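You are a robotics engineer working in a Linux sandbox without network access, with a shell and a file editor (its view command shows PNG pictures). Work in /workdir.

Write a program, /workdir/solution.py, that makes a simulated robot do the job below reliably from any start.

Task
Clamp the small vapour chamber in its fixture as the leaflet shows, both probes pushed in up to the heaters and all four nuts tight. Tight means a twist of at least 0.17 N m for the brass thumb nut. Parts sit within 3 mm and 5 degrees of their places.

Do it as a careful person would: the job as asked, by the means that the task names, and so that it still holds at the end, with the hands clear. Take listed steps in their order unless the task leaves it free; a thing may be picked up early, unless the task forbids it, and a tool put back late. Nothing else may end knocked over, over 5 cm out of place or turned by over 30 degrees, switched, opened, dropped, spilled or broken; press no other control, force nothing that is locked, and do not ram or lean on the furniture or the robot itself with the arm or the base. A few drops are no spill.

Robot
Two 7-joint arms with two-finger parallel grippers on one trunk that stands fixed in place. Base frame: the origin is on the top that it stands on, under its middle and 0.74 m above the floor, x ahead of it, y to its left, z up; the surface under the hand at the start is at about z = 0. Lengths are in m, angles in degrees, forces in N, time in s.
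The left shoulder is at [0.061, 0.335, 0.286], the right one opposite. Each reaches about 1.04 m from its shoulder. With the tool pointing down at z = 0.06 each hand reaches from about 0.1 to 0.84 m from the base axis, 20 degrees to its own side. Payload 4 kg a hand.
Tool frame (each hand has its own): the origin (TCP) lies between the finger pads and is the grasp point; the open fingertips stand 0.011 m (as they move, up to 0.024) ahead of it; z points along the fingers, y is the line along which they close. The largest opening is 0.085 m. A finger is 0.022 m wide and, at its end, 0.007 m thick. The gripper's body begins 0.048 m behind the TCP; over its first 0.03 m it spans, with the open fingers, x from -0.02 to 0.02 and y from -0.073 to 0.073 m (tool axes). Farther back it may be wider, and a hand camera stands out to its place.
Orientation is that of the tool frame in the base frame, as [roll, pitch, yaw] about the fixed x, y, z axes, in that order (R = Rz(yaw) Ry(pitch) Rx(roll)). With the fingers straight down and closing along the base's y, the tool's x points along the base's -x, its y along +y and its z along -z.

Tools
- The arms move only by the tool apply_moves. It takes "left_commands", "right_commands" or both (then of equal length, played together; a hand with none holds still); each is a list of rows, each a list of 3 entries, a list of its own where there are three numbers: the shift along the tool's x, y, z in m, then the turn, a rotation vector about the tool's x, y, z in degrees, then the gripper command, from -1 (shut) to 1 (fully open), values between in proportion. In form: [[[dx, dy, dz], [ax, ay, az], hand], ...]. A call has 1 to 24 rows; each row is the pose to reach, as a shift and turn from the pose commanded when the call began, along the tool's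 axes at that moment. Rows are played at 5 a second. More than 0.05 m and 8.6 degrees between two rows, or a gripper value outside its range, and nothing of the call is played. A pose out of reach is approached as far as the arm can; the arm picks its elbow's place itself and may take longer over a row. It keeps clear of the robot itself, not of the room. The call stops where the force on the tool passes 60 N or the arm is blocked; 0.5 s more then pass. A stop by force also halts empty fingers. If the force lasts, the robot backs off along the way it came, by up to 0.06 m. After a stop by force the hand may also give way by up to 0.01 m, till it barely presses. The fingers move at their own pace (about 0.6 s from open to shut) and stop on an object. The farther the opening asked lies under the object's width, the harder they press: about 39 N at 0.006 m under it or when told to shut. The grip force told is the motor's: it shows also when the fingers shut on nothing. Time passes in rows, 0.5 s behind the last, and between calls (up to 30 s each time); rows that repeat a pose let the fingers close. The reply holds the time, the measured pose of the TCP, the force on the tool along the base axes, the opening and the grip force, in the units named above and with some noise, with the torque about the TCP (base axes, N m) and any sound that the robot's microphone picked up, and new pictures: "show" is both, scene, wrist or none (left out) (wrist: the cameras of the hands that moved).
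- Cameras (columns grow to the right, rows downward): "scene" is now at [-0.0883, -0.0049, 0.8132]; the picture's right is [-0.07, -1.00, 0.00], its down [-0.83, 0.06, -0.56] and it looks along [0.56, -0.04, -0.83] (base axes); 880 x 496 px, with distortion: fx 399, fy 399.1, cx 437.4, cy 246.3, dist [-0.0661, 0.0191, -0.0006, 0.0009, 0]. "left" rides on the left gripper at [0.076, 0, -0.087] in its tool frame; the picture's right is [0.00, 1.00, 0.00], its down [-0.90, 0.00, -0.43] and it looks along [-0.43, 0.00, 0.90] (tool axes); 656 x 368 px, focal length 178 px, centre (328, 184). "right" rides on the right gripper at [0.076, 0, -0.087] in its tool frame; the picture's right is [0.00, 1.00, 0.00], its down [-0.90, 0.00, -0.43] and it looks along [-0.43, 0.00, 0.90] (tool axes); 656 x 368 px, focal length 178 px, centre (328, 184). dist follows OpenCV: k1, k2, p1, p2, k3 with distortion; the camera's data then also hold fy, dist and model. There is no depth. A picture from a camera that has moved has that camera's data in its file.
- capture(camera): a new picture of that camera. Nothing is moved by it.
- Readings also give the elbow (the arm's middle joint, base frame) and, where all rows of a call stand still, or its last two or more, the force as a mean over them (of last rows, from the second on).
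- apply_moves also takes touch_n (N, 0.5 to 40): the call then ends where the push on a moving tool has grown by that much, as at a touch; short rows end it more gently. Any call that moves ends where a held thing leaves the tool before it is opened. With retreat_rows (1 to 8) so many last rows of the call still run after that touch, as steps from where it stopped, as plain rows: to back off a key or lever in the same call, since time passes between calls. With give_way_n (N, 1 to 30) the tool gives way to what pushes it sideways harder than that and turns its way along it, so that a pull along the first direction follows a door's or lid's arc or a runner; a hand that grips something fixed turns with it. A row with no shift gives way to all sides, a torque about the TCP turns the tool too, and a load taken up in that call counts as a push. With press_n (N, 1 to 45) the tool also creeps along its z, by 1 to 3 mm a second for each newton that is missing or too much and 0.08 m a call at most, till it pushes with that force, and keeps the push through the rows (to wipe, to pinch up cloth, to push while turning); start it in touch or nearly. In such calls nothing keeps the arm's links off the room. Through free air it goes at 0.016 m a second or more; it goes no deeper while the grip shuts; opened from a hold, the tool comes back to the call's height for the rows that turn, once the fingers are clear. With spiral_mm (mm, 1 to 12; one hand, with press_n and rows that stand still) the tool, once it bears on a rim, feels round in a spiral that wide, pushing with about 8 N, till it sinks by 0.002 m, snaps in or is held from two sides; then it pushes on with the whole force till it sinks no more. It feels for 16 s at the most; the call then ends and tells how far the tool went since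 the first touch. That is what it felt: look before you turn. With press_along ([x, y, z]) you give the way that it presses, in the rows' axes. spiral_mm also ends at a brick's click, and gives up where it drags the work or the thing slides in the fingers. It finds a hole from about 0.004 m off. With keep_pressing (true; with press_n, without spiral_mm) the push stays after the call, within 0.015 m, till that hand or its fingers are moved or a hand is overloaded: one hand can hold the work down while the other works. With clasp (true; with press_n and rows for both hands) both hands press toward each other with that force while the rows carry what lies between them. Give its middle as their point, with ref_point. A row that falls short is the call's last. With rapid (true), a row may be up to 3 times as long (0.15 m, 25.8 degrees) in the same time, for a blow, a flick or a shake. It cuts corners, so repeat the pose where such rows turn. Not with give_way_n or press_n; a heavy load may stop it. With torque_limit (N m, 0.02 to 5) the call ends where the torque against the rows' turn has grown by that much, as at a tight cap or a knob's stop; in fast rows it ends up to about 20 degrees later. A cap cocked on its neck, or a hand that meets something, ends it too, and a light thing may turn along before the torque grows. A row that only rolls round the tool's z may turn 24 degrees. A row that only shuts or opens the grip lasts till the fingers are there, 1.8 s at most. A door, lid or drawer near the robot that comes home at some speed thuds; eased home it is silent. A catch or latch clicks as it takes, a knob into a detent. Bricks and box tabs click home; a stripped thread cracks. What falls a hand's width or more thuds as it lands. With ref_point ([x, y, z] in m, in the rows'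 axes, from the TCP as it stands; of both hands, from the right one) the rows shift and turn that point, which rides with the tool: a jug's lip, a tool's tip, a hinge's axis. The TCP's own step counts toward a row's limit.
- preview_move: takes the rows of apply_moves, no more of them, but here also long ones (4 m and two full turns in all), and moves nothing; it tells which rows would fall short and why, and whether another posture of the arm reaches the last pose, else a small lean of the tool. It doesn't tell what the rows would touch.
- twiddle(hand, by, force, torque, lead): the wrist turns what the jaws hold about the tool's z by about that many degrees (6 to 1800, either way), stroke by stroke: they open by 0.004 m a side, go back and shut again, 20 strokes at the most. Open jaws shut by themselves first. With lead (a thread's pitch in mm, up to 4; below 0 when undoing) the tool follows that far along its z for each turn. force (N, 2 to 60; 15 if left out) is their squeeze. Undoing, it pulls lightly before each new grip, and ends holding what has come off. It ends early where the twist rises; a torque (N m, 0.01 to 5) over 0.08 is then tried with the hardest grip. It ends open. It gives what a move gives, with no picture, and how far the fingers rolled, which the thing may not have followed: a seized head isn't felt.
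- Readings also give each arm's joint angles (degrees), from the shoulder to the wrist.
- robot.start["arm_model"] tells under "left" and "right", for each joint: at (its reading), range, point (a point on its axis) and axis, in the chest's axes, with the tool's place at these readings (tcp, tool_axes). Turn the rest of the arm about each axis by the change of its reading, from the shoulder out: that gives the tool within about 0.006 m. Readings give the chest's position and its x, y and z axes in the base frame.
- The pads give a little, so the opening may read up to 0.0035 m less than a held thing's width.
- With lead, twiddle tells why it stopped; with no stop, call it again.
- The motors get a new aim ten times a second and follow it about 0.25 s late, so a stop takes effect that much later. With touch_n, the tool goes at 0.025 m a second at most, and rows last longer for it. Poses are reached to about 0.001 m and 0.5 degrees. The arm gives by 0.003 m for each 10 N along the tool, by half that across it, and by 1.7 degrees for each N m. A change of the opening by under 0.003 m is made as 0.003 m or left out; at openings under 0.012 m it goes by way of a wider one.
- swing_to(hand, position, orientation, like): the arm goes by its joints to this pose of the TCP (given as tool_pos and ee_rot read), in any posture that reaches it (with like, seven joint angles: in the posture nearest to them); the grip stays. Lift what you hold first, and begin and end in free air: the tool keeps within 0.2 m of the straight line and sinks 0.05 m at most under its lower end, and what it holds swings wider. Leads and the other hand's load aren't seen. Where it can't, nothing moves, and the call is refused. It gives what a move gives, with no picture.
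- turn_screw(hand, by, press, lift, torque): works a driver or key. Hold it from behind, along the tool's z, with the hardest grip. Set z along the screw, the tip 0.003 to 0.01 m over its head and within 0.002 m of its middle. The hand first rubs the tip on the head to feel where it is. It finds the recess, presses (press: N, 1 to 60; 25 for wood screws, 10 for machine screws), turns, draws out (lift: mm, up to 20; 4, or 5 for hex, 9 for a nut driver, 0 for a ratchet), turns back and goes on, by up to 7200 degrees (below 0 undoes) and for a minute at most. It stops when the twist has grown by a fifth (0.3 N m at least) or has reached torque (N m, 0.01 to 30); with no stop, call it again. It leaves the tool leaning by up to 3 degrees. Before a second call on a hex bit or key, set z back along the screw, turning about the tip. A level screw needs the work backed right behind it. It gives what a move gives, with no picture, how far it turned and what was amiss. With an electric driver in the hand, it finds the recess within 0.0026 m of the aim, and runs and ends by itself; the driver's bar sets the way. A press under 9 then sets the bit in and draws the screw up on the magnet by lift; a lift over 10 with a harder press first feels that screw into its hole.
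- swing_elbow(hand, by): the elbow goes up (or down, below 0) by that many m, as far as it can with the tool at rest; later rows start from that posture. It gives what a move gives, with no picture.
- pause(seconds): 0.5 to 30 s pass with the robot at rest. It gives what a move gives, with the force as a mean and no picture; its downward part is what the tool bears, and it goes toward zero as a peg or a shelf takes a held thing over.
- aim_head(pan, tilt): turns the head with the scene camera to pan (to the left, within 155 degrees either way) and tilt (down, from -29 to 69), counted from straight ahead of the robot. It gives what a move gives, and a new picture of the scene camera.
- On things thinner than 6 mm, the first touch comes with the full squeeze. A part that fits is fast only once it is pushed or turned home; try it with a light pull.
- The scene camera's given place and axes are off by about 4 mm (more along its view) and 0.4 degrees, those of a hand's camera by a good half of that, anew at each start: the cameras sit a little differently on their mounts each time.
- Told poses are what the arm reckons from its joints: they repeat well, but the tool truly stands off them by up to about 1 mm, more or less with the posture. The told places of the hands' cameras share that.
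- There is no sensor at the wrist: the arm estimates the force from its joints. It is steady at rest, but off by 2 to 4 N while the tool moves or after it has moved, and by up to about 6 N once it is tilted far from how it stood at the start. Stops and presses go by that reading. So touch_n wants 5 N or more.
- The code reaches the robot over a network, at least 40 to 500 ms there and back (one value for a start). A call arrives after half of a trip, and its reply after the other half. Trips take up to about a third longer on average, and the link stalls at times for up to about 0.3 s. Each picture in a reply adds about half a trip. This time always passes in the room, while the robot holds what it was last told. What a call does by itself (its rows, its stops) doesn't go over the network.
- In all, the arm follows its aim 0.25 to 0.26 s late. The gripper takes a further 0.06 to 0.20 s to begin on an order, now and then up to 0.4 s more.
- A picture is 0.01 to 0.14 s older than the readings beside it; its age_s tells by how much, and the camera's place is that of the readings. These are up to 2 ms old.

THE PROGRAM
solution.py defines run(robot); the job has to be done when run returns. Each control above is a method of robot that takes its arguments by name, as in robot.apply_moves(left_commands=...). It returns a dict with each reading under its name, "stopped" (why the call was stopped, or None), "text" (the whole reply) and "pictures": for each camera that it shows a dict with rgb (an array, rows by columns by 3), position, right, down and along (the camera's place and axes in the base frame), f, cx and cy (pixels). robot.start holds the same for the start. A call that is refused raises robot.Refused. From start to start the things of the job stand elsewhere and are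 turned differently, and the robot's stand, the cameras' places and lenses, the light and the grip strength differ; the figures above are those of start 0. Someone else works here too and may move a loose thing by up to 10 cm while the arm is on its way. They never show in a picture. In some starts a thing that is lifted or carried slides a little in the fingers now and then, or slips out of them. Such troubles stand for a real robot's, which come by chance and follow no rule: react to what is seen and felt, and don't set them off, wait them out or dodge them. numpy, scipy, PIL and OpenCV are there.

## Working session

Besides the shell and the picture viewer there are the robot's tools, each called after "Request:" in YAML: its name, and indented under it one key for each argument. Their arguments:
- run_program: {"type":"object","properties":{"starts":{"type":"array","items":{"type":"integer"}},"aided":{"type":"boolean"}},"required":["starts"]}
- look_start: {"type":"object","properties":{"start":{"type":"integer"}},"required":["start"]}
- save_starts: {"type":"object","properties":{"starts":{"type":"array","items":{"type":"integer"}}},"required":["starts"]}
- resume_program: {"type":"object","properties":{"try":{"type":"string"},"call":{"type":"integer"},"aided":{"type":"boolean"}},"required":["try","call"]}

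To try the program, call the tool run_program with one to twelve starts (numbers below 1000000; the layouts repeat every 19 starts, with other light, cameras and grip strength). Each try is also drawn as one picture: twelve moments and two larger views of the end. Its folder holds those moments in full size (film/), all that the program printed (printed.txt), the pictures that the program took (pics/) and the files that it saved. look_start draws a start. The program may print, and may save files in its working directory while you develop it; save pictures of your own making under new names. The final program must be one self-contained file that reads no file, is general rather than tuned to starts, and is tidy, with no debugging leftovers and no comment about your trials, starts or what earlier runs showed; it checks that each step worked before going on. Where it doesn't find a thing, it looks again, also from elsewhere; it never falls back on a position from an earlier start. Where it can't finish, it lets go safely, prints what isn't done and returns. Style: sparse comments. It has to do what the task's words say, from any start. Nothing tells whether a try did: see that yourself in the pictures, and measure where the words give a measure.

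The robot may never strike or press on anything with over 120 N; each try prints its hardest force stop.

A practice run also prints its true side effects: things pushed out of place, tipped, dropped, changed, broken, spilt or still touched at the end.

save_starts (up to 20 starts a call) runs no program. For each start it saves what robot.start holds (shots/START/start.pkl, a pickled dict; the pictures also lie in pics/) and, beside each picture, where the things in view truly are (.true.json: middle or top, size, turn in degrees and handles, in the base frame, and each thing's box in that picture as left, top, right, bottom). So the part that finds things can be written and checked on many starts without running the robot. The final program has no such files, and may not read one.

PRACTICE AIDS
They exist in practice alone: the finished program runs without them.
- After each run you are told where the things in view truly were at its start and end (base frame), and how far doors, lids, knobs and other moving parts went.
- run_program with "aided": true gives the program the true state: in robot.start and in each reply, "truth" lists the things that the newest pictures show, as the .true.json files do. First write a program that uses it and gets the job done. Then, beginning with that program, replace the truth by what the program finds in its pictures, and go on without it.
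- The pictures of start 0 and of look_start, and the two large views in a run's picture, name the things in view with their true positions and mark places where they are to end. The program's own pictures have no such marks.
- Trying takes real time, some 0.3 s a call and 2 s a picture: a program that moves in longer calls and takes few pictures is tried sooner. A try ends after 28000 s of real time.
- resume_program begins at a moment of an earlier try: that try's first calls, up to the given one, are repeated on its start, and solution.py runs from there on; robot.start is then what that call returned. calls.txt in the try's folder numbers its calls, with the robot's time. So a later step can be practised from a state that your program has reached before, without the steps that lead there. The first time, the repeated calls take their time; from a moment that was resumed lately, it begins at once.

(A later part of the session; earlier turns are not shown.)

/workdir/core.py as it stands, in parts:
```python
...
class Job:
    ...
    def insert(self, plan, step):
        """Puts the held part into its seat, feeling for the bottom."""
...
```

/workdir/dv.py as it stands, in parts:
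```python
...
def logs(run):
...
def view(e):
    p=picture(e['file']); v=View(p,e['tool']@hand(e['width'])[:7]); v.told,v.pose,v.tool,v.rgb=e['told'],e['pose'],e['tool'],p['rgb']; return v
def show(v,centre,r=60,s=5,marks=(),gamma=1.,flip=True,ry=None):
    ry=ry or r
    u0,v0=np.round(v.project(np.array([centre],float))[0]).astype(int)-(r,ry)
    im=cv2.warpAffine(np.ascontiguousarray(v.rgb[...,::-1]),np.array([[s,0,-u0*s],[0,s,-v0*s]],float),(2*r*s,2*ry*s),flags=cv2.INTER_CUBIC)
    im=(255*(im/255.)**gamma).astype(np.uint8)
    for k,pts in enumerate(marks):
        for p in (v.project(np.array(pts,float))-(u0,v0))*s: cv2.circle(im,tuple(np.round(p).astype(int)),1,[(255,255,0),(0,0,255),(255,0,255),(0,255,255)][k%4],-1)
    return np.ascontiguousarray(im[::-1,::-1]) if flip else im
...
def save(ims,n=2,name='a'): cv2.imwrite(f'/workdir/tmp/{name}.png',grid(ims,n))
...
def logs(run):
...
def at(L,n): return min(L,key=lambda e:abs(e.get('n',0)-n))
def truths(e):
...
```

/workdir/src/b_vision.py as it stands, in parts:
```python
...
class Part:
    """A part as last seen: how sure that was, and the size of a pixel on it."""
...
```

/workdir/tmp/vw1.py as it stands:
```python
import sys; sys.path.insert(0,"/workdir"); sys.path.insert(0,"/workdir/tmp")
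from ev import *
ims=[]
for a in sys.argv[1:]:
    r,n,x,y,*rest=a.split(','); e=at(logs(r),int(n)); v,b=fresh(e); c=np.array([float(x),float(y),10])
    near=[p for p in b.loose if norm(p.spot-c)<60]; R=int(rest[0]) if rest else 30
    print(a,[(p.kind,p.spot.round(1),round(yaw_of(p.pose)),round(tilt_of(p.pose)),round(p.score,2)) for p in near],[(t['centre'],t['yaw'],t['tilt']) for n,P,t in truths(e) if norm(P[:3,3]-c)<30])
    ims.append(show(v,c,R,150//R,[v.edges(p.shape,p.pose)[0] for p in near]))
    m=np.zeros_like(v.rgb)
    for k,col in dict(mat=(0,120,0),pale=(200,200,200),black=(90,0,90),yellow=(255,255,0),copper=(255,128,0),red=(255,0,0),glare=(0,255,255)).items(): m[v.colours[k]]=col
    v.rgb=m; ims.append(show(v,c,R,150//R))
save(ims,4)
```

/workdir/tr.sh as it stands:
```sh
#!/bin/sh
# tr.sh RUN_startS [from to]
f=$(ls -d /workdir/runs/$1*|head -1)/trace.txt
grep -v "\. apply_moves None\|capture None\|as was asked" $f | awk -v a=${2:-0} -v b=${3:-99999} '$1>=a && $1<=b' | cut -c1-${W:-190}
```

Request:
run_program:
  starts: [0,1,4,5,10,11,13,18]
  aided: true

```text
start 0: the program ran to its end; ended at 1413 s after 931 calls; force stops 0; side effects: none; picture: runs/015_start0/film.png
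truly, at the start (base frame, m): heater cradle middle [0.624, 0.157, 0.009], turned -161.0 degrees; copper heater middle [0.693, -0.185, 0.012], turned 174.0 degrees; thermocouple probe middle [0.349, 0.038, 0.008], turned 49.0 degrees; copper heater middle [0.925, -0.048, 0.012], turned 72.0 degrees; thermocouple probe middle [0.192, -0.032, 0.008], turned -65.0 degrees; small vapour chamber middle [0.683, 0.009, 0.002], turned -152.0 degrees; flanged heat sink middle [0.788, -0.274, 0.016], turned -72.0 degrees; spacer sleeve middle [0.214, 0.123, 0.013], turned -36.0 degrees; spacer sleeve middle [0.211, 0.048, 0.013], turned -14.0 degrees; spacer sleeve middle [0.521, 0.115, 0.013], turned -80.0 degrees; spacer sleeve middle [0.395, 0.148, 0.013], turned -21.0 degrees; brass thumb nut middle [0.162, -0.209, 0.009], turned 17.0 degrees; brass thumb nut middle [0.146, -0.107, 0.009], turned 130.0 degrees; brass thumb nut middle [0.231, -0.131, 0.009], turned -53.0 degrees; brass thumb nut middle [0.291, -0.108, 0.009], turned -14.0 degrees; test stack leaflet middle [0.42, -0.272, 0.133], turned 180.0 degrees
truly, at the end (base frame, m): heater cradle middle [0.51, -0.07, 0.021], turned 180.0 degrees; copper heater middle [0.531, -0.07, 0.03], turned 180.0 degrees; thermocouple probe middle [0.349, 0.038, 0.008], turned 49.0 degrees; copper heater middle [0.925, -0.048, 0.012], turned 72.0 degrees; thermocouple probe middle [0.192, -0.032, 0.008], turned -65.0 degrees; small vapour chamber middle [0.683, 0.009, 0.002], turned -152.0 degrees; flanged heat sink middle [0.788, -0.274, 0.016], turned -72.0 degrees; spacer sleeve middle [0.214, 0.123, 0.013], turned -36.0 degrees; spacer sleeve middle [0.211, 0.048, 0.013], turned -14.0 degrees; spacer sleeve middle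 [0.521, 0.115, 0.013], turned -80.0 degrees; spacer sleeve middle [0.395, 0.148, 0.013], turned -21.0 degrees; brass thumb nut middle [0.162, -0.209, 0.009], turned 17.0 degrees; brass thumb nut middle [0.146, -0.107, 0.009], turned 130.0 degrees; brass thumb nut middle [0.231, -0.131, 0.009], turned -53.0 degrees; brass thumb nut middle [0.291, -0.108, 0.009], turned -14.0 degrees; wiring chart middle [0.51, -0.561, 0.133], turned 0.0 degrees
heater 2: no heater can be taken
heater 2: no heater can be taken
heater 2: no heater is to be found
heater 2: no heater is to be found
heater 2: no heater is to be found
heater 2: no heater can be taken
Not finished: the heater 2 is not in place.

start 1: the program ran to its end; ended at 2157 s after 1254 calls; force stops 0; side effects: none; picture: runs/015_start1/film.png
truly, at the start (base frame, m): heater cradle middle [0.729, 0.073, 0.009], turned 151.0 degrees; copper heater middle [0.552, 0.145, 0.012], turned 167.0 degrees; thermocouple probe middle [0.103, -0.103, 0.008], turned 53.0 degrees; copper heater middle [0.594, 0.097, 0.012], turned 172.0 degrees; thermocouple probe middle [0.338, 0.168, 0.008], turned -141.0 degrees; small vapour chamber middle [0.744, -0.017, 0.002], turned 170.0 degrees; flanged heat sink middle [0.866, -0.177, 0.016], turned -165.0 degrees; spacer sleeve middle [0.425, 0.151, 0.013], turned -55.0 degrees; spacer sleeve middle [0.18, -0.262, 0.013], turned 103.0 degrees; spacer sleeve middle [0.465, 0.079, 0.013], turned -25.0 degrees; spacer sleeve middle [0.388, -0.139, 0.013], turned 25.0 degrees; brass thumb nut middle [0.175, -0.191, 0.009], turned -107.0 degrees; brass thumb nut middle [0.524, -0.175, 0.009], turned -121.0 degrees; brass thumb nut middle [0.219, -0.073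, 0.009], turned 109.0 degrees; brass thumb nut middle [0.342, -0.159, 0.009], turned -80.0 degrees; test stack leaflet middle [0.522, -0.317, 0.133], turned -180.0 degrees
truly, at the end (base frame, m): heater cradle middle [0.356, 0.075, 0.025], turned 166.0 degrees; copper heater middle [0.552, 0.145, 0.012], turned 167.0 degrees; thermocouple probe middle [0.103, -0.103, 0.008], turned 53.0 degrees; copper heater middle [0.594, 0.097, 0.012], turned 172.0 degrees; thermocouple probe middle [0.338, 0.168, 0.008], turned -141.0 degrees; small vapour chamber middle [0.744, -0.017, 0.002], turned 170.0 degrees; flanged heat sink middle [0.866, -0.177, 0.016], turned -165.0 degrees; spacer sleeve middle [0.425, 0.151, 0.013], turned -55.0 degrees; spacer sleeve middle [0.18, -0.262, 0.013], turned 103.0 degrees; spacer sleeve middle [0.465, 0.079, 0.013], turned -25.0 degrees; spacer sleeve middle [0.388, -0.139, 0.013], turned 25.0 degrees; brass thumb nut middle [0.175, -0.191, 0.009], turned -107.0 degrees; brass thumb nut middle [0.524, -0.175, 0.009], turned -121.0 degrees; brass thumb nut middle [0.219, -0.073, 0.009], turned 109.0 degrees; brass thumb nut middle [0.342, -0.159, 0.009], turned -80.0 degrees; wiring chart middle [0.51, -0.561, 0.133], turned 0.0 degrees
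cradle: the part has slipped out of the fingers
cradle: no cradle can be taken
cradle: no cradle can be taken
cradle: no cradle can be taken
cradle: no cradle can be taken
cradle: no cradle can be taken
Not finished: the cradle is not in place.

start 4: the program ran to its end; ended at 622 s after 450 calls; force stops 0; side effects: none; picture: runs/015_start4/film.png
truly, at the start (base frame, m): heater cradle middle [0.238, 0.166, 0.009], turned 37.0 degrees; copper heater middle [0.477, 0.159, 0.012], turned 47.0 degrees; thermocouple probe middle [0.219, -0.154, 0.008], turned 140.0 degrees; copper heater middle [0.341, 0.469, 0.012], turned 96.0 degrees; thermocouple probe middle [0.203, -0.297, 0.008], turned 23.0 degrees; small vapour chamber middle [0.382, 0.215, 0.014], turned -97.0 degrees; flanged heat sink middle [0.556, 0.328, 0.016], turned 11.0 degrees; spacer sleeve middle [0.45, -0.194, 0.013], turned 89.0 degrees; spacer sleeve middle [0.45, -0.234, 0.013], turned 2.0 degrees; spacer sleeve middle [0.223, -0.027, 0.013], turned -63.0 degrees; spacer sleeve middle [0.416, -0.45, 0.013], turned -101.0 degrees; brass thumb nut middle [0.478, -0.075, 0.009], turned 35.0 degrees; brass thumb nut middle [0.368, -0.338, 0.009], turned 159.0 degrees; brass thumb nut middle [0.391, -0.187, 0.009], turned -57.0 degrees; brass thumb nut middle [0.33, -0.243, 0.009], turned 58.0 degrees; test stack leaflet middle [0.612, -0.004, 0.133], turned -91.0 degrees
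truly, at the end (base frame, m): heater cradle middle [0.363, 0.003, 0.039], turned 61.0 degrees; copper heater middle [0.477, 0.159, 0.012], turned 47.0 degrees; thermocouple probe middle [0.219, -0.154, 0.008], turned 140.0 degrees; copper heater middle [0.341, 0.469, 0.012], turned 96.0 degrees; thermocouple probe middle [0.203, -0.297, 0.008], turned 23.0 degrees; small vapour chamber middle [0.382, 0.215, 0.014], turned -97.0 degrees; flanged heat sink middle [0.556, 0.328, 0.016], turned 11.0 degrees; spacer sleeve middle [0.45, -0.194, 0.013], turned 89.0 degrees; spacer sleeve middle [0.45, -0.234, 0.013], turned 2.0 degrees; spacer sleeve middle [0.223, -0.027, 0.013], turned -63.0 degrees; spacer sleeve middle [0.416, -0.45, 0.013], turned -101.0 degrees; brass thumb nut middle [0.478, -0.075, 0.009], turned 35.0 degrees; brass thumb nut middle [0.368, -0.338, 0.009], turned 159.0 degrees; brass thumb nut middle [0.391, -0.187, 0.009], turned -57.0 degrees; brass thumb nut middle [0.33, -0.243, 0.009], turned 58.0 degrees
cradle: the part has slipped out of the fingers
cradle: no cradle is to be found
cradle: no cradle is to be found
cradle: no cradle is to be found
cradle: no cradle is to be found
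cradle: no cradle is to be found
Not finished: the cradle is not in place.

start 5: the program ran to its end; ended at 1900 s after 1516 calls; force stops 0; side effects: none; picture: runs/015_start5/film.png
truly, at the start (base frame, m): heater cradle middle [0.13, -0.027, 0.009], turned -60.0 degrees; copper heater middle [0.418, 0.216, 0.012], turned -102.0 degrees; thermocouple probe middle [0.199, 0.116, 0.008], turned 89.0 degrees; copper heater middle [0.086, 0.091, 0.012], turned 107.0 degrees; thermocouple probe middle [0.422, -0.053, 0.008], turned -26.0 degrees; small vapour chamber middle [0.419, 0.107, 0.002], turned -91.0 degrees; flanged heat sink middle [0.248, 0.339, 0.016], turned -135.0 degrees; spacer sleeve middle [0.351, -0.263, 0.013], turned -99.0 degrees; spacer sleeve middle [0.168, -0.375, 0.013], turned -10.0 degrees; spacer sleeve middle [0.319, -0.37, 0.013], turned -52.0 degrees; spacer sleeve middle [0.44, -0.423, 0.013], turned 117.0 degrees; brass thumb nut middle [0.152, -0.297, 0.009], turned 88.0 degrees; brass thumb nut middle [0.493, -0.433, 0.009], turned -121.0 degrees; brass thumb nut middle [0.179, -0.197, 0.009], turned 0.0 degrees; brass thumb nut middle [0.229, -0.358, 0.009], turned -4.0 degrees; test stack leaflet middle [0.568, -0.054, 0.133], turned -88.0 degrees
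truly, at the end (base frame, m): heater cradle middle [0.321, -0.089, 0.021], turned -90.0 degrees; copper heater middle [0.321, -0.069, 0.03], turned -180.0 degrees; thermocouple probe middle [0.271, -0.069, 0.02], turned -90.0 degrees; thermocouple probe middle [0.271, -0.109, 0.02], turned -90.0 degrees; small vapour chamber middle [0.32, -0.096, 0.043], turned -90.0 degrees; flanged heat sink middle [0.174, 0.302, 0.016], turned -134.0 degrees; spacer sleeve middle [0.351, -0.263, 0.013], turned -99.0 degrees; spacer sleeve middle [0.168, -0.375, 0.013], turned -10.0 degrees; spacer sleeve middle [0.319, -0.37, 0.013], turned -52.0 degrees; spacer sleeve middle [0.44, -0.423, 0.013], turned 117.0 degrees; brass thumb nut middle [0.152, -0.297, 0.009], turned 88.0 degrees; brass thumb nut middle [0.493, -0.433, 0.009], turned -121.0 degrees; brass thumb nut middle [0.179, -0.197, 0.009], turned 0.0 degrees; brass thumb nut middle [0.229, -0.358, 0.009], turned -4.0 degrees
heater 1: the fingers met something above the heater
heat sink: no sink can be taken
heat sink: no sink is to be found
heat sink: no sink is to be found
heat sink: no sink is to be found
heat sink: the left arm finds no way
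heat sink: no sink is to be found
Not finished: the heat sink is not in place.

start 10: the program ran to its end; ended at 749 s after 370 calls; force stops 0; side effects: none; picture: runs/015_start10/film.png
truly, at the start (base frame, m): heater cradle middle [0.28, 0.326, 0.009], turned 166.0 degrees; copper heater middle [0.289, 0.162, 0.012], turned 28.0 degrees; thermocouple probe middle [0.42, 0.065, 0.008], turned 88.0 degrees; copper heater middle [0.138, 0.219, 0.012], turned -59.0 degrees; thermocouple probe middle [0.176, 0.05, 0.008], turned 168.0 degrees; small vapour chamber middle [0.354, 0.184, 0.011], turned -81.0 degrees; flanged heat sink middle [0.43, 0.341, 0.016], turned 11.0 degrees; spacer sleeve middle [0.465, -0.028, 0.013], turned -130.0 degrees; spacer sleeve middle [0.248, -0.358, 0.013], turned 69.0 degrees; spacer sleeve middle [0.445, -0.334, 0.013], turned -114.0 degrees; spacer sleeve middle [0.315, -0.218, 0.013], turned -177.0 degrees; brass thumb nut middle [0.479, -0.121, 0.009], turned 35.0 degrees; brass thumb nut middle [0.237, -0.126, 0.009], turned -69.0 degrees; brass thumb nut middle [0.401, -0.175, 0.009], turned 157.0 degrees; brass thumb nut middle [0.328, -0.27, 0.009], turned -117.0 degrees; test stack leaflet middle [0.611, -0.003, 0.133], turned -90.0 degrees
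truly, at the end (base frame, m): heater cradle middle [0.37, -0.04, 0.021], turned 90.0 degrees; thermocouple probe middle [0.321, -0.06, 0.02], turned -90.0 degrees; thermocouple probe middle [0.321, -0.021, 0.02], turned -90.0 degrees; flanged heat sink middle [0.37, -0.041, 0.061], turned -90.0 degrees; spacer sleeve middle [0.342, 0.023, 0.066], turned -146.0 degrees; spacer sleeve middle [0.341, -0.102, 0.066], turned 158.0 degrees; spacer sleeve middle [0.398, 0.022, 0.066], turned -69.0 degrees; spacer sleeve middle [0.398, -0.102, 0.066], turned -159.0 degrees; brass thumb nut middle [0.342, 0.022, 0.088], turned 64.0 degrees; brass thumb nut middle [0.237, -0.126, 0.009], turned -69.0 degrees; brass thumb nut middle [0.342, 0.023, 0.105], turned 178.0 degrees; brass thumb nut middle [0.328, -0.27, 0.009], turned -117.0 degrees
nut 1: the nut 1 is not seen in its seat
nut 1: the nut 1 does not go in
nut 1: the fingers met something above the nut
nut 1: the fingers met something above the nut
nut 1: the fingers met something above the nut
nut 1: the fingers met something above the nut
Not finished: the nut 1 is not in place.

start 11: the program ran to its end; ended at 411 s after 323 calls; force stops 0; side effects: stack sink was dropped, not set down; picture: runs/015_start11/film.png
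truly, at the start (base frame, m): heater cradle middle [0.247, 0.201, 0.009], turned -150.0 degrees; copper heater middle [0.088, 0.077, 0.012], turned 49.0 degrees; thermocouple probe middle [0.162, 0.079, 0.008], turned 112.0 degrees; copper heater middle [0.347, 0.402, 0.012], turned 48.0 degrees; thermocouple probe middle [0.212, -0.106, 0.008], turned 115.0 degrees; small vapour chamber middle [0.359, 0.218, 0.012], turned -91.0 degrees; flanged heat sink middle [0.565, 0.358, 0.016], turned -36.0 degrees; spacer sleeve middle [0.331, -0.256, 0.013], turned 64.0 degrees; spacer sleeve middle [0.369, -0.338, 0.013], turned 150.0 degrees; spacer sleeve middle [0.46, -0.457, 0.013], turned 66.0 degrees; spacer sleeve middle [0.294, -0.286, 0.013], turned -128.0 degrees; brass thumb nut middle [0.339, -0.177, 0.009], turned -92.0 degrees; brass thumb nut middle [0.244, -0.202, 0.009], turned 180.0 degrees; brass thumb nut middle [0.168, -0.004, 0.009], turned -63.0 degrees; brass thumb nut middle [0.241, -0.263, 0.009], turned 117.0 degrees; test stack leaflet middle [0.544, -0.019, 0.133], turned -94.0 degrees
truly, at the end (base frame, m): heater cradle middle [0.37, 0.01, 0.021], turned -90.0 degrees; copper heater middle [0.371, 0.03, 0.03], turned 0.0 degrees; thermocouple probe middle [0.321, -0.01, 0.02], turned -90.0 degrees; thermocouple probe middle [0.321, 0.03, 0.02], turned -90.0 degrees; small vapour chamber middle [0.37, 0.002, 0.043], turned -90.0 degrees; flanged heat sink middle [0.551, 0.347, 0.016], turned -30.0 degrees; spacer sleeve middle [0.331, -0.256, 0.013], turned 64.0 degrees; spacer sleeve middle [0.369, -0.338, 0.013], turned 150.0 degrees; spacer sleeve middle [0.46, -0.457, 0.013], turned 66.0 degrees; spacer sleeve middle [0.294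, -0.286, 0.013], turned -128.0 degrees; brass thumb nut middle [0.339, -0.177, 0.009], turned -92.0 degrees; brass thumb nut middle [0.244, -0.202, 0.009], turned 180.0 degrees; brass thumb nut middle [0.168, -0.004, 0.009], turned -63.0 degrees; brass thumb nut middle [0.241, -0.263, 0.009], turned 117.0 degrees
heat sink: the left arm finds no way
heat sink: the left arm finds no way
heat sink: the left arm finds no way
heat sink: the left arm finds no way
heat sink: the left arm finds no way
heat sink: the left arm finds no way
Not finished: the heat sink is not in place.

start 13: the program ran to its end; ended at 1590 s after 840 calls; force stops 0; side effects: stack nut3 on the floor; picture: runs/015_start13/film.png
truly, at the start (base frame, m): heater cradle middle [0.326, -0.081, 0.009], turned -150.0 degrees; copper heater middle [0.115, 0.161, 0.012], turned 18.0 degrees; thermocouple probe middle [0.632, 0.057, 0.008], turned 10.0 degrees; copper heater middle [0.379, 0.151, 0.012], turned 89.0 degrees; thermocouple probe middle [0.693, -0.094, 0.008], turned 134.0 degrees; small vapour chamber middle [0.265, 0.05, 0.01], turned 5.0 degrees; flanged heat sink middle [0.175, -0.174, 0.016], turned -122.0 degrees; spacer sleeve middle [0.799, 0.137, 0.013], turned 61.0 degrees; spacer sleeve middle [0.655, -0.021, 0.013], turned -80.0 degrees; spacer sleeve middle [0.534, 0.163, 0.013], turned -95.0 degrees; spacer sleeve middle [0.451, -0.186, 0.013], turned -116.0 degrees; brass thumb nut middle [0.459, 0.174, 0.009], turned 109.0 degrees; brass thumb nut middle [0.799, 0.003, 0.009], turned 68.0 degrees; brass thumb nut middle [0.822, 0.286, 0.009], turned 10.0 degrees; brass thumb nut middle [0.857, -0.125, 0.009], turned -34.0 degrees; test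 stack leaflet middle [0.433, 0.319, 0.133], turned 0.0 degrees
truly, at the end (base frame, m): heater cradle middle [0.49, 0.07, 0.021], turned -180.0 degrees; thermocouple probe middle [0.47, 0.021, 0.02], turned 0.0 degrees; thermocouple probe middle [0.51, 0.021, 0.02], turned 0.0 degrees; flanged heat sink middle [0.49, 0.07, 0.061], turned 0.0 degrees; spacer sleeve middle [0.428, 0.042, 0.066], turned 74.0 degrees; spacer sleeve middle [0.428, 0.098, 0.066], turned -79.0 degrees; spacer sleeve middle [0.552, 0.042, 0.066], turned -66.0 degrees; spacer sleeve middle [0.551, 0.098, 0.066], turned -124.0 degrees; brass thumb nut middle [0.552, 0.098, 0.088], turned 93.0 degrees; brass thumb nut middle [0.428, 0.042, 0.088], turned 33.0 degrees; brass thumb nut middle [0.691, 0.086, 0.009], turned -3.0 degrees; wiring chart middle [0.49, 0.561, 0.133], turned -180.0 degrees
heater 2: no heater is to be found
heater 2: no heater is to be found
heater 2: no heater is to be found
heater 2: no heater is to be found
sleeve 2: the right arm finds no way
nut 2: the nut 2 is not seen in its seat
nut 2: the right arm finds no way
nut 2: the fingers met something above the nut
nut 2: the fingers met something above the nut
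nut 2: the fingers met something above the nut
Not finished: the nut 2 is not in place.

start 18: the program ran to its end; ended at 564 s after 332 calls; force stops 1, the hardest at 60 N; side effects: none; picture: runs/015_start18/film.png
truly, at the start (base frame, m): heater cradle middle [0.214, 0.047, 0.009], turned -6.0 degrees; copper heater middle [0.469, 0.188, 0.012], turned 62.0 degrees; thermocouple probe middle [0.536, -0.33, 0.008], turned -109.0 degrees; copper heater middle [0.464, 0.046, 0.012], turned 79.0 degrees; thermocouple probe middle [0.456, -0.155, 0.008], turned 131.0 degrees; small vapour chamber middle [0.394, 0.14, 0.015], turned -103.0 degrees; flanged heat sink middle [0.392, 0.297, 0.016], turned 177.0 degrees; spacer sleeve middle [0.477, -0.07, 0.013], turned -140.0 degrees; spacer sleeve middle [0.365, -0.357, 0.013], turned 92.0 degrees; spacer sleeve middle [0.274, -0.234, 0.013], turned 38.0 degrees; spacer sleeve middle [0.247, -0.32, 0.013], turned -50.0 degrees; brass thumb nut middle [0.359, -0.503, 0.009], turned -156.0 degrees; brass thumb nut middle [0.211, -0.254, 0.009], turned -42.0 degrees; brass thumb nut middle [0.32, -0.556, 0.009], turned 119.0 degrees; brass thumb nut middle [0.171, -0.398, 0.009], turned 6.0 degrees; test stack leaflet middle [0.609, -0.052, 0.133], turned -89.0 degrees
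truly, at the end (base frame, m): heater cradle middle [0.371, -0.09, 0.021], turned -90.0 degrees; copper heater middle [0.319, -0.103, 0.022], turned -63.0 degrees; thermocouple probe middle [0.536, -0.33, 0.008], turned -109.0 degrees; copper heater middle [0.371, -0.069, 0.035], turned 90.0 degrees; thermocouple probe middle [0.456, -0.155, 0.008], turned 131.0 degrees; small vapour chamber middle [0.394, 0.14, 0.015], turned -103.0 degrees; flanged heat sink middle [0.392, 0.297, 0.016], turned 177.0 degrees; spacer sleeve middle [0.485, -0.068, 0.013], turned -148.0 degrees; spacer sleeve middle [0.365, -0.357, 0.013], turned 92.0 degrees; spacer sleeve middle [0.274, -0.234, 0.013], turned 38.0 degrees; spacer sleeve middle [0.247, -0.32, 0.013], turned -50.0 degrees; brass thumb nut middle [0.359, -0.503, 0.009], turned -156.0 degrees; brass thumb nut middle [0.211, -0.254, 0.009], turned -42.0 degrees; brass thumb nut middle [0.32, -0.556, 0.009], turned 119.0 degrees; brass thumb nut middle [0.171, -0.398, 0.009], turned 6.0 degrees
heater 1: the part has slipped out of the fingers
heater 1: the part has slipped out of the fingers
heater 1: the fingers met something above the heater
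heater 1: the fingers met something above the heater
heater 1: the heater 1 does not go in
heater 1: no heater is to be found
Not finished: the heater 1 is not in place.
```

```bash
cd /workdir
for s in 0 1 4 5 10 11 13 18; do tail -1 runs/015_start$s/trace.txt; done; grep -h "left the tool" -B2 runs/01[45]*/trace.txt | grep -v "None\|^--" | cut -c1-110,150-260 | sed 's/{.*}//' | head -30; ./tr.sh 015_start10 300 345
```

```text
 931 1413.2 END cpu 133
1254 2156.9 END cpu 364
 450  622.3 END cpu 100
1516 1899.9 END cpu 139
 370  748.6 END cpu 27
 323  410.8 END cpu 29
 840 1590.5 END cpu 78
 332  563.6 END cpu 51
 170  216.9   . apply_moves stopped in row 4 (right hand): the held thing left the tool; the commanded pose islow a turn about the tool's z of": [140.0, -250.0]} [0.4285, 0.2143, 0.0573] [-1.3, -0.4, -1.0] [0.06, -0.06, -
 228  302.0 take w50.0 held [-0.5  0.  -0.1  0.   0.   0. ] j[-19.  43. -16.  90.  15.  49.  69.] 
 230  303.9   . apply_moves stopped in row 6 (left hand): the held thing left the tool; the commanded pose is w a turn about the tool's z of": [170.0, -300.0], 'heard': 'thud'} [0.466, 0.2815, 0.1502] [1.4, -1.7, -1.7] [0
  48   83.3   . swing_to 
  50   84.3   . apply_moves stopped in row 1 (left hand): the held thing left the tool; the commanded pose is [0.3593, 0.0661, 0.3494] [0.0, 0.3, -0.1] [-0.12, 0.04, -0.08] 0.0
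  60  106.1 feel [-0.2 -0.  -0.3  0.   0.   0.1] F[ 0.  -1.2  2. ] 
  62  109.3 take w19.9 held [-0.2  0.  -0.3  0.   0.   0. ] j[-120.  -50. -143.   81.  -32.   60.   62.] 
  64  112.9   . apply_moves stopped in row 13 (right hand): the held thing left the tool; the commanded pose i726, 0.0975] [-0.4, 0.0, 1.7] [-0.07, -0.19, 0.07] 0.0
  41   66.4 feel [ 0.2 -0.2  0.1 -0.  -0.1 -0. ] F[-0.7 -0.6  0.8] 
  43   69.1 take w50.0 held [0.1 0.  0.1 0.  0.  0. ] j[ 61.  45. -15.  87.  13.  50. -43.] 
  45   71.9   . apply_moves stopped in row 11 (right hand): the held thing left the tool; the commanded pose i99, 0.0994] [-0.7, -1.4, -0.9] [0.16, 0.16, -0.16] 0.012
 301  631.2 check_hold w24.8 [0.5 0.  0.5 0.  0.  0. ] 
 307  637.5 feel [ -0.8   0.3 -15.2  -0.1   0.2   0.1] F[ 0.3 -2.3  0.3] 
 309  638.5 check_hold w24.0 [0.6 0.  0.5 0.  0.  0. ] 
 313  642.5 feel [-0.7  0.4 -9.   0.2 -0.2 -0. ] F[ 0.9 -2.9  0.5] 
 316  660.7 check_hold w24.0 [-0.5  0.   0.5  0.   0.   0. ] 
 320  664.6 feel [ 6.2  1.2 -9.4  0.1  0.6  0.6] F[ 1.4 -2.7  1.8] 
 322  682.8 TROUBLE in insert the nut 1 does not go in
 327  688.8 inspect [342.1  23.    0. ] 220 -> None 
 327  688.8 recover  -> None 
 327  688.8 plan <R c4.0 nut[ 327.8 -269.8    8.5] y0 t0 s0.78 p0.8 w25 p0 direct> 
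 331  695.5 agrees True nut[ 328.3 -270.7    8.5] y0 t0 s0.84 p0.9 
 333  699.5 feel [-0.4  0.1  2.9 -0.1  0.2  0.1] F[ 0.  -2.   0.4] 
 333  699.5 TROUBLE in take the fingers met something above the nut
 338  705.5 inspect [ 328.1 -270.5    0. ] 220 -> None 
 338  705.5 recover  -> None 
 338  705.5 plan <R c4.0 nut[ 328.  -269.8    8.5] y0 t0 s0.88 p1.2 w25 p0 direct> 
 341  708.8 agrees True nut[ 328.4 -270.7    8.5] y0 t0 s0.82 p0.9 
 343  712.9 feel [-0.5 -0.   3.3 -0.   0.4  0.2] F[ 0.4 -0.9  0.1] 
 343  712.9 TROUBLE in take the fingers met something above the nut
```

```bash
cd /workdir && W=260 ./tr.sh 015_start10 270 297 | sed 's/{"[lr].*\]}//'; W=260 ./tr.sh 015_start13 640 840 | grep -v "agrees\|aim_head\|inspect" | head -50; grep -h "twiddle" runs/015_start1[03]/trace.txt | cut -c1-250
```

```text
 271  406.6 take w24.8 held [-0.3  0.   0.4  0.   0.   0. ] j[-139.  -40. -153.  100.  -24.   46.  147.] 
 275  410.1 check_hold w24.8 [-0.5  0.   0.4  0.   0.   0. ] 
 277  412.5 feel [ 0.3 -0.1 -2.5 -0.   0.1  0.1] F[-0.2 -3.5  4.7] 
 277  412.5 insert nut 1 [-0.2 -0.  -0.2  0.   0.1 -0.1] 
 278  477.6   . twiddle None {'fingers rolled': 1030.0, 'strokes': 6} [0.342, 0.0221, 0.1132] [2.1, -1.2, 0.3] [0.23, 0.37, -0.01] 0.0376
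 279  536.8   . twiddle None {'fingers rolled': 750.0, 'strokes': 5} [0.342, 0.0219, 0.1113] [2.7, -0.6, 0.7] [0.08, 0.43, -0.15] 0.0376
 280  604.2   . twiddle the twist at the wrist rose to the torque asked for {'fingers rolled': 605.0, 'strokes': 6} [0.3424, 0.0221, 0.1117] [1.5, -0.8, -0.3] [0.21, 0.12, -0.08] 0.0369
 280  604.2 screw R nut 1 -> None 
 283  607.0 sits nut 1  -> False 
 288  614.0 inspect [343.5  21.2   0. ] 220 -> None 
 288  614.0 recover  -> None 
 288  614.0 plan <R c3.0 nut[ 400.8 -175.     8.5] y0 t0 s0.80 p0.9 w25 p0 direct> 
 291  618.1 agrees True nut[ 401.1 -175.1    8.5] y0 t0 s0.83 p1.0 
 293  622.2 feel [-0.1  0.6 -0.5  0.  -0.  -0. ] F[1.2 0.3 0.5] 
 297  626.7 take w24.8 held [0.1 0.  0.5 0.  0.  0. ] j[-127.  -37. -134.  117.  -40.   42.  123.] 
 646 1003.9 feel [ 0.  -0.1  0.4  0.1  0.1  0.1] F[ 1.5 -0.1  1. ] 
 648 1006.7 take w15.5 held [0.1 0.  0.4 0.  0.  0. ] j[ 41.  62. -33.  54.  30.  72. -38.] 
 652 1012.4 check_hold w15.5 [-0.2  0.   0.4  0.   0.   0. ] 
 654 1016.3 feel [-0.1  0.2 -3.8 -0.1  0.1  0.2] F[-1.   0.7  7. ] 
 654 1016.3 insert sleeve 2 [ 0.1  0.1  0.5  0.1  0.1 -0.2] 
 657 1019.7 sits sleeve 2  -> True 
 657 1019.7 plan <L c4.8 sleeve[657.4 -19.9  13. ] y0 t0 s0.90 p1.1 w16 p0 direct> 
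 662 1026.7 feel [-0.1 -0.3 -0.2 -0.1  0.1  0.1] F[1.1 0.6 0.9] 
 664 1029.5 take w15.5 held [-0.1  0.  -0.2  0.   0.   0. ] j[ 24.  68. -26.  36.  24.  79. -39.] 
 668 1034.3 check_hold w15.5 [-0.3  0.  -0.2  0.   0.   0. ] 
 672 1039.8 feel [ 0.1  0.1 -3.  -0.1  0.1  0.2] F[-0.8  1.2  6.2] 
 672 1039.8 insert sleeve 3 [-0.5 -0.3  0.6  0.1  0.1 -0.2] 
 675 1043.2 sits sleeve 3  -> True 
 675 1043.2 plan <L c3.7 sleeve[533.8 164.4  13. ] y0 t0 s0.71 p1.2 w16 p0 direct> 
 680 1052.4 feel [ 0.2  0.  -0.   0.1 -0.1  0. ] F[1.  0.2 0.4] 
 682 1055.2 take w14.8 held [ 0.1  0.  -0.   0.   0.   0. ] j[ -6.  49. -44.  91.  40.  56.  24.] 
 686 1060.3 check_hold w14.8 [-0.1  0.  -0.   0.   0.   0. ] 
 688 1064.2 feel [ 0.4  0.2 -3.4  0.1 -0.1  0.1] F[-0.4  0.5  7. ] 
 688 1064.2 insert sleeve 4 [-0.1  0.4  0.1 -0.1 -0.1 -0.1] 
 691 1067.6 sits sleeve 4  -> True 
 691 1067.6 plan <L c8.9 nut[799.9   5.4   8.5] y0 t0 s0.82 p1.0 w25 p-24 via[  17. -200.]> 
 694 1070.4 plan <L c9.4 nut[838.1  46.1   8.5] y0 t0 s0.82 p1.0 w25 p-24 via[  17. -200.]> 
 697 1072.3 plan <L c10.3 nut[862.   71.9   8.5] y0 t0 s0.83 p1.0 w25 p-24 via[  17. -200.]> 
 702 1078.3 feel [ 0.  -0.2 -0.4 -0.1  0.1 -0.1] F[1.4 0.2 0. ] 
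 704 1080.9 take w24.8 held [-0.1  0.  -0.4  0.  -0.   0. ] j[ 13.  73. -26.  29.  31.  56. -12.] 
 708 1085.6 feel [ 1.8  0.1 -1.8 -0.2  0.3 -0.1] F[0.5 1.6 3.4] 
 710 1088.7 set_down <L c10.3 nut[862.9  72.5   8.5] y0 t0 s0.91 p1.0 w25 p-24 via[  17. -200.]> [690.   87.9   8.9]y-195t0 -> None 
 710 1088.7 plan <L c3.4 nut[690.   87.9   8.9] y-195 t0 s1.00 p1.0 w25 p0 direct> 
 715 1095.4 feel [ 0.4  0.5 -0.7  0.1 -0.  -0.2] F[0.5 0.4 1.1] 
 719 1099.7 take w24.8 held [-0.9  0.   0.   0.   0.   0. ] j[ 14.  65. -22.  43.  20.  75. -44.] 
 723 1103.5 check_hold w24.8 [-1.  0.  0.  0.  0.  0.] 
 727 1107.6 feel [ 1.   0.3 -3.1 -0.1  0.1 -0.1] F[0.5 0.5 6.9] 
 727 1107.6 insert nut 1 [-1.5  0.2 -0.2  0.1  0.1  0.1] 
 728 1171.7   . twiddle None {'fingers rolled': 970.0, 'strokes': 6} [0.4282, 0.0421, 0.1125] [1.5, -0.3, -0.4] [0.38, 0.11, -0.31] 0.0374
 729 1243.5   . twiddle None {'fingers rolled': 900.0, 'strokes': 6} [0.4283, 0.0426, 0.1107] [0.9, 0.6, 1.0] [0.22, 0.03, 0.11] 0.0374
 730 1281.9   . twiddle the twist at the wrist rose to the torque asked for {'fingers rolled': 296.0, 'strokes': 4} [0.4287, 0.0432, 0.1085] [1.4, 0.2, 0.6] [0.45, -0.15, 0.05] 0.0374
 730 1281.9 screw L nut 1 -> None 
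 733 1284.7 sits nut 1  -> True 
 733 1284.7 plan <L c3.0 nut[457.9 172.4   8.5] y0 t0 s0.84 p1.3 w25 p0 direct> 
 738 1292.8 feel [-0.   1.  -0.2 -0.1  0.1  0.1] F[-0.5  0.1  1.1] 
 741 1296.2 take w24.8 held [ 0.2  0.  -0.5  0.   0.   0. ] j[  7.  36. -20. 108.  18.  39.  37.] 
 745 1300.3 check_hold w24.8 [-0.1  0.  -0.5  0.   0.   0. ] 
 749 1304.1 feel [ 1.2  0.2 -3.1 -0.   0.3  0.2] F[ 3.  -2.4  3.5] 
 749 1304.1 insert nut 2 [-1.5  0.3 -0.4  0.   0.3 -0.2] 
 750 1366.2   . twiddle None {'fingers rolled': 870.0, 'strokes': 6} [0.5518, 0.098, 0.1131] [1.6, -0.3, -0.2] [0.39, -0.08, -0.07] 0.0377
 751 1438.1   . twiddle None {'fingers rolled': 900.0, 'strokes': 6} [0.5518, 0.0983, 0.1112] [1.1, -0.1, 0.9] [0.49, -0.14, -0.08] 0.0374
 752 1488.7   . twiddle the twist at the wrist rose to the torque asked for {'fingers rolled': 395.0, 'strokes': 5} [0.5521, 0.0978, 0.1106] [0.8, 0.3, 0.6] [0.56, 0.0, -0.06] 0.0363
 752 1488.7 screw L nut 2 -> None 
 755 1491.5 sits nut 2  -> False 
 760 1496.3 recover  -> None 
 278  477.6   . twiddle None {'fingers rolled': 1030.0, 'strokes': 6} [0.342, 0.0221, 0.1132] [2.1, -1.2, 0.3] [0.23, 0.37, -0.01] 0.0376
 279  536.8   . twiddle None {'fingers rolled': 750.0, 'strokes': 5} [0.342, 0.0219, 0.1113] [2.7, -0.6, 0.7] [0.08, 0.43, -0.15] 0.0376
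 280  604.2   . twiddle the twist at the wrist rose to the torque asked for {'fingers rolled': 605.0, 'strokes': 6} [0.3424, 0.0221, 0.1117] [1.5, -0.8, -0.3] [0.21, 0.12, -0.08] 0.0369
 728 1171.7   . twiddle None {'fingers rolled': 970.0, 'strokes': 6} [0.4282, 0.0421, 0.1125] [1.5, -0.3, -0.4] [0.38, 0.11, -0.31] 0.0374
 729 1243.5   . twiddle None {'fingers rolled': 900.0, 'strokes': 6} [0.4283, 0.0426, 0.1107] [0.9, 0.6, 1.0] [0.22, 0.03, 0.11] 0.0374
 730 1281.9   . twiddle the twist at the wrist rose to the torque asked for {'fingers rolled': 296.0, 'strokes': 4} [0.4287, 0.0432, 0.1085] [1.4, 0.2, 0.6] [0.45, -0.15, 0.05] 0.0374
 750 1366.2   . twiddle None {'fingers rolled': 870.0, 'strokes': 6} [0.5518, 0.098, 0.1131] [1.6, -0.3, -0.2] [0.39, -0.08, -0.07] 0.0377
 751 1438.1   . twiddle None {'fingers rolled': 900.0, 'strokes': 6} [0.5518, 0.0983, 0.1112] [1.1, -0.1, 0.9] [0.49, -0.14, -0.08] 0.0374
 752 1488.7   . twiddle the twist at the wrist rose to the torque asked for {'fingers rolled': 395.0, 'strokes': 5} [0.5521, 0.0978, 0.1106] [0.8, 0.3, 0.6] [0.56, 0.0, -0.06] 0.0363
```

```bash
cd /workdir && sed -i "s/| cut -c1/| sed 's,{\"[lr][a-z ]*joints[^]]*\\\\]\\\\},,; s,; the commanded pose is now the measured one,,' | cut -c1/" tr.sh && cat tr.sh | tail -1 && W=200 ./tr.sh 015_start18 56 200 | grep -v "agrees\|aim_head" | head -50;  W=200 ./tr.sh 015_start1/ 35 52; W=200 ./tr.sh 015_start11 215 260 | grep -v "agrees\|aim_head" | head -24
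```

```text
grep -v "\. apply_moves None\|capture None\|as was asked" $f | awk -v a=${2:-0} -v b=${3:-99999} '$1>=a && $1<=b' | sed 's,{"[lr][a-z ]*joints[^]]*\]\},,; s,; the commanded pose is now the measured one,,' | cut -c1-${W:-190}
  60  106.1 feel [-0.2 -0.  -0.3  0.   0.   0.1] F[ 0.  -1.2  2. ] 
  62  109.3 take w19.9 held [-0.2  0.  -0.3  0.   0.   0. ] j[-120.  -50. -143.   81.  -32.   60.   62.] 
  64  112.9   . apply_moves stopped in row 13 (right hand): the held thing left the tool {} [0.3697, -0.0726, 0.0975] [-0.4, 0.0, 1.7] [-0.07, -0.19, 0.07] 0.0
  64  112.9 TROUBLE in insert the part has slipped out of the fingers
  69  119.2 inspect [369.7 -72.6   0. ] 220 -> None 
  69  119.2 recover  -> None 
  69  119.2 plan <R c4.9 heater[481.7 -33.2  11.5] y5 t0 s0.89 p0.9 w20 p0 direct> 
  74  130.4 feel [-0.2 -0.5 -0.1 -0.1 -0.1 -0.2] F[-1.   0.  -0.2] 
  76  133.7 take w22.9 held [-0.2  0.  -0.1  0.   0.   0. ] j[-127.  -46. -145.   88.  -30.   55.   87.] 
  80  138.4 check_hold w22.9 [-0.7  0.  -0.1  0.   0.   0. ] 
  85  145.0 feel [  0.2   0.8 -15.7  -0.    0.1   0. ] F[ 1.  -0.5  0. ] 
  87  146.2 check_hold w22.9 [-0.8  0.  -0.1  0.   0.   0. ] 
  92  152.8 feel [ -0.4  -0.5 -15.   -0.    0.1   0. ] F[ 1.1 -0.5  0.9] 
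  93  160.3   . apply_moves stopped in row 3 (right hand): the force on the tool passed its limit at 60 N (the readings are from after the stop) {'the right tool went since the first touch': [0.0023, 
  93  160.3 TROUBLE in insert the part has slipped out of the fingers
  98  166.7 inspect [372.1 -73.5   0. ] 220 -> None 
  98  166.7 recover  -> None 
  98  166.7 plan <L c5.7 heater[467.8 188.6  11.5] y62 t0 s0.91 p1.4 w20 p0 direct> 
 105  182.9 feel [-2.   1.4  1.7 -0.1 -0.3  0.4] F[-1.4  1.2  1.2] 
 105  182.9 TROUBLE in take the fingers met something above the heater
 110  188.2 inspect [469.1 186.4   0. ] 220 -> None 
 110  188.2 recover  -> None 
 110  188.2 plan <L c4.7 heater[469.7 187.9  11.5] y62 t0 s0.79 p1.2 w20 p0 direct> 
 115  199.5 feel [ 1.3  1.6  1.6 -0.2 -0.2  0. ] F[0.2 0.3 0.9] 
 115  199.5 TROUBLE in take the fingers met something above the heater
 120  207.0 inspect [465.7 185.2   0. ] 220 -> None 
 120  207.0 recover  -> None 
 120  207.0 plan <L c4.7 heater[468.4 188.1  11.5] y60 t0 s0.80 p1.2 w20 p0 direct> 
 125  216.8 feel [-1.   1.3  1.4 -0.2 -0.   0.3] F[-1.1  0.1  1.8] 
 129  222.2 take w19.9 held [-0.1  0.   0.1  0.   0.   0. ] j[  1.  37. -27. 105.  24.  43. -12.] 
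 133  227.9 check_hold w19.9 [2.1 0.  0.1 0.  0.  0. ] 
 138  234.8 feel [ 1.5 -0.6 -8.2  0.1  0.3 -0.1] F[0.3 0.3 2. ] 
 140  236.3 check_hold w19.5 [2.7 0.  0.1 0.  0.  0. ] 
 146  244.7 feel [ 0.5  0.2 -7.8  0.1  0.1 -0.1] F[0.  0.7 0. ] 
 147  254.6   . apply_moves stopped in row 3 (left hand): it sank and bears again, or is held from two sides {'the left tool went since the first touch': [0.0023, 0.0017, 0.0001], 'stops so far': '1, 
 149  256.0 check_hold w19.5 [2.9 0.  0.1 0.  0.  0. ] 
 154  263.2 feel [-0.1 -0.7 -8.   0.4 -0.2 -0. ] F[-1.2  1.3  0.7] 
 155  271.9   . apply_moves stopped in row 3 (left hand): it sank and bears again, or is held from two sides {'the left tool went since the first touch': [0.0022, 0.0015, 0.0001], 'stops so far': '1, 
 156  273.3 TROUBLE in insert the heater 1 does not go in
 161  279.2 inspect [372.7 -74.7   0. ] 220 -> None 
 161  279.2 recover  -> None 
 161  279.2 plan <R c8.8 heater[ 571.  -662.2   11.5] y4 t0 s0.56 p2.1 w20 p0 direct> 
 169  291.9 inspect [ 571.  -662.2    0. ] 280 -> None 
 178  310.2 inspect [199.6 -90.3   0.4] 260 -> None 
 181  314.2 inspect [539.6 -89.4   0.4] 260 -> None 
 184  319.5 inspect [ 29.6 -90.7   0.4] 260 -> None 
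 185  319.5 PREVIEW right hand would fall short: row 4, 5, 6, 7, 8, 9, 10, 11, 12, 13 (row 4: the arm would meet the robot's body; short by 0.041 m and 7.0 degrees; another posture of the arm reaches 
 186  319.5 PREVIEW right hand would fall short: row 4, 5, 6, 7, 8, 9, 10, 11, 12, 13 (row 4: the arm would meet the robot's body; short by 0.041 m and 7.0 degrees; another posture of the arm reaches 
 192  334.6 inspect [199.1 109.7   0.4] 260 -> None 
 195  337.8 inspect [369.1 110.2   0.4] 260 -> None 
 215  316.9 PREVIEW left hand would fall short: row 14, 15, 16, 17 (row 14: joint 1 at its end (1 is at the shoulder); short by 0.02 m and 3.0 degrees; another posture of the arm reaches the last pose
 216  316.9 PREVIEW left hand would fall short: row 12, 13 (row 12: joint 1 at its end (1 is at the shoulder); short by 0.026 m and 0.0 degrees; another posture of the arm reaches the last pose)
 217  316.9 PREVIEW left hand would fall short: row 16, 17, 18, 19, 20, 21 (row 16: joint 1 at its end (1 is at the shoulder); short by 0.028 m and 4.0 degrees; another posture of the arm reaches the 
 220  319.9 REFUSED swing_to it found no way there; nothing moved
 220  319.9 swing L [370.1   9.9 147.9]y-270t0 -> None 
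 221  319.9 PREVIEW left hand would fall short: row 11 (row 11: joint 1 at its end (1 is at the shoulder); short by 0.034 m and 4.0 degrees; another posture of the arm reaches the last pose)
 222  319.9 PREVIEW left hand would fall short: row 11 (row 11: joint 1 at its end (1 is at the shoulder); short by 0.034 m and 4.0 degrees; another posture of the arm reaches the last pose)
 223  319.9 PREVIEW left hand would fall short: row 19 (row 19: joint 1 at its end (1 is at the shoulder); short by 0.03 m and 0.0 degrees; another posture of the arm reaches the last pose)
 224  319.9 PREVIEW left hand would fall short: row 11 (row 11: joint 1 at its end (1 is at the shoulder); short by 0.034 m and 4.0 degrees; another posture of the arm reaches the last pose)
 224  319.9 TROUBLE in insert the left arm finds no way
 229  326.1 inspect [564.5 358.3   0. ] 220 -> None 
 229  326.1 recover  -> None 
 229  326.1 plan <L c12.8 sink[554.1 364.5   4. ] y-219 t0 s0.78 p1.2 w49 p0 direct> 
 234  333.7 feel [ 0.3 -0.1  0.4  0.1  0.1  0.2] F[-0.2 -1.1  1.5] 
 236  336.8 take w49.9 held [0.3 0.  0.4 0.  0.  0. ] j[140. -56. 118.  96.  55.  63.   1.] 
 237  336.8 PREVIEW left hand would fall short: row 19 (row 19: joint 1 at its end (1 is at the shoulder); short by 0.03 m and 0.0 degrees; another posture of the arm reaches the last pose)
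 238  336.8 PREVIEW left hand would fall short: row 12, 13, 14 (row 12: joint 1 at its end (1 is at the shoulder); short by 0.025 m and 3.0 degrees; another posture of the arm reaches the last pose)
 239  336.8 PREVIEW left hand would fall short: row 20, 21, 22 (row 20: joint 1 at its end (1 is at the shoulder); short by 0.022 m and 0.0 degrees; another posture of the arm reaches the last pose)
 240  336.8 PREVIEW left hand would fall short: row 14, 15, 16, 17 (row 14: joint 1 at its end (1 is at the shoulder); short by 0.02 m and 3.0 degrees; another posture of the arm reaches the last pose
 243  339.7 REFUSED swing_to it found no way there; nothing moved
 243  339.7 swing L [370.1   9.5 148.1]y-270t0 -> None 
 244  339.7 PREVIEW left hand would fall short: row 11 (row 11: joint 1 at its end (1 is at the shoulder); short by 0.034 m and 4.0 degrees; another posture of the arm reaches the last pose)
 245  339.7 PREVIEW left hand would fall short: row 11 (row 11: joint 1 at its end (1 is at the shoulder); short by 0.034 m and 4.0 degrees; another posture of the arm reaches the last pose)
 246  339.7 PREVIEW left hand would fall short: row 19 (row 19: joint 1 at its end (1 is at the shoulder); short by 0.03 m and 0.0 degrees; another posture of the arm reaches the last pose)grep: /workdir/runs/015_start1/calls.txt/trace.txt: Not a directory
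```

```bash
cd /workdir && cat > tmp/vw2.py <<'E'
import sys; sys.path.insert(0,"/workdir"); sys.path.insert(0,"/workdir/tmp")
from ev import *
ims=[]
for a in sys.argv[1:]:
    r,n,x,y,*rest=a.split(','); e=at(logs(r),int(n)); v=view(e); c=np.array([float(x),float(y),20]); R=int(rest[0]) if rest else 75
    near=[Part(*p) for p in e['loose'] if norm(p[1][:3,3]-c)<80]
    print(a,e['n'],e['tag'],[(t['name'].split()[-1],t['centre'],t['yaw'],t['tilt']) for n,P,t in truths(e) if norm(P[:3,3]-c)<40])
    ims.append(cv2.resize(show(v,c,R,300//R+1),(400,400),interpolation=cv2.INTER_AREA))
save(ims,3)
E
python3 tmp/vw2.py 015_start4,52,363,3 015_start4,90,363,3 015_start1/,56,356,75 015_start18,70,330,-100 015_start18,330,350,-90 015_start5,400,174,302,100
```

```text
015_start4,52,363,3 50 look_at/inspect [('cradle', [0.363, 0.003, 0.039], 61.0, 30)]
015_start4,90,363,3 88 look_at/inspect [('cradle', [0.363, 0.003, 0.039], 61.0, 30)]Traceback (most recent call last):
  File "/workdir/tmp/vw2.py", line 5, in <module>
    r,n,x,y,*rest=a.split(','); e=at(logs(r),int(n)); v=view(e); c=np.array([float(x),float(y),20]); R=int(rest[0]) if rest else 75
                                     ~~~~^^^
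  File "/workdir/dv.py", line 45, in logs
    L=pickle.load(open(run+'/log.pkl','rb'))
                  ~~~~^^^^^^^^^^^^^^^^^^^^^
NotADirectoryError: [Errno 20] Not a directory: '/workdir/runs/015_start1/calls.txt/log.pkl'
```

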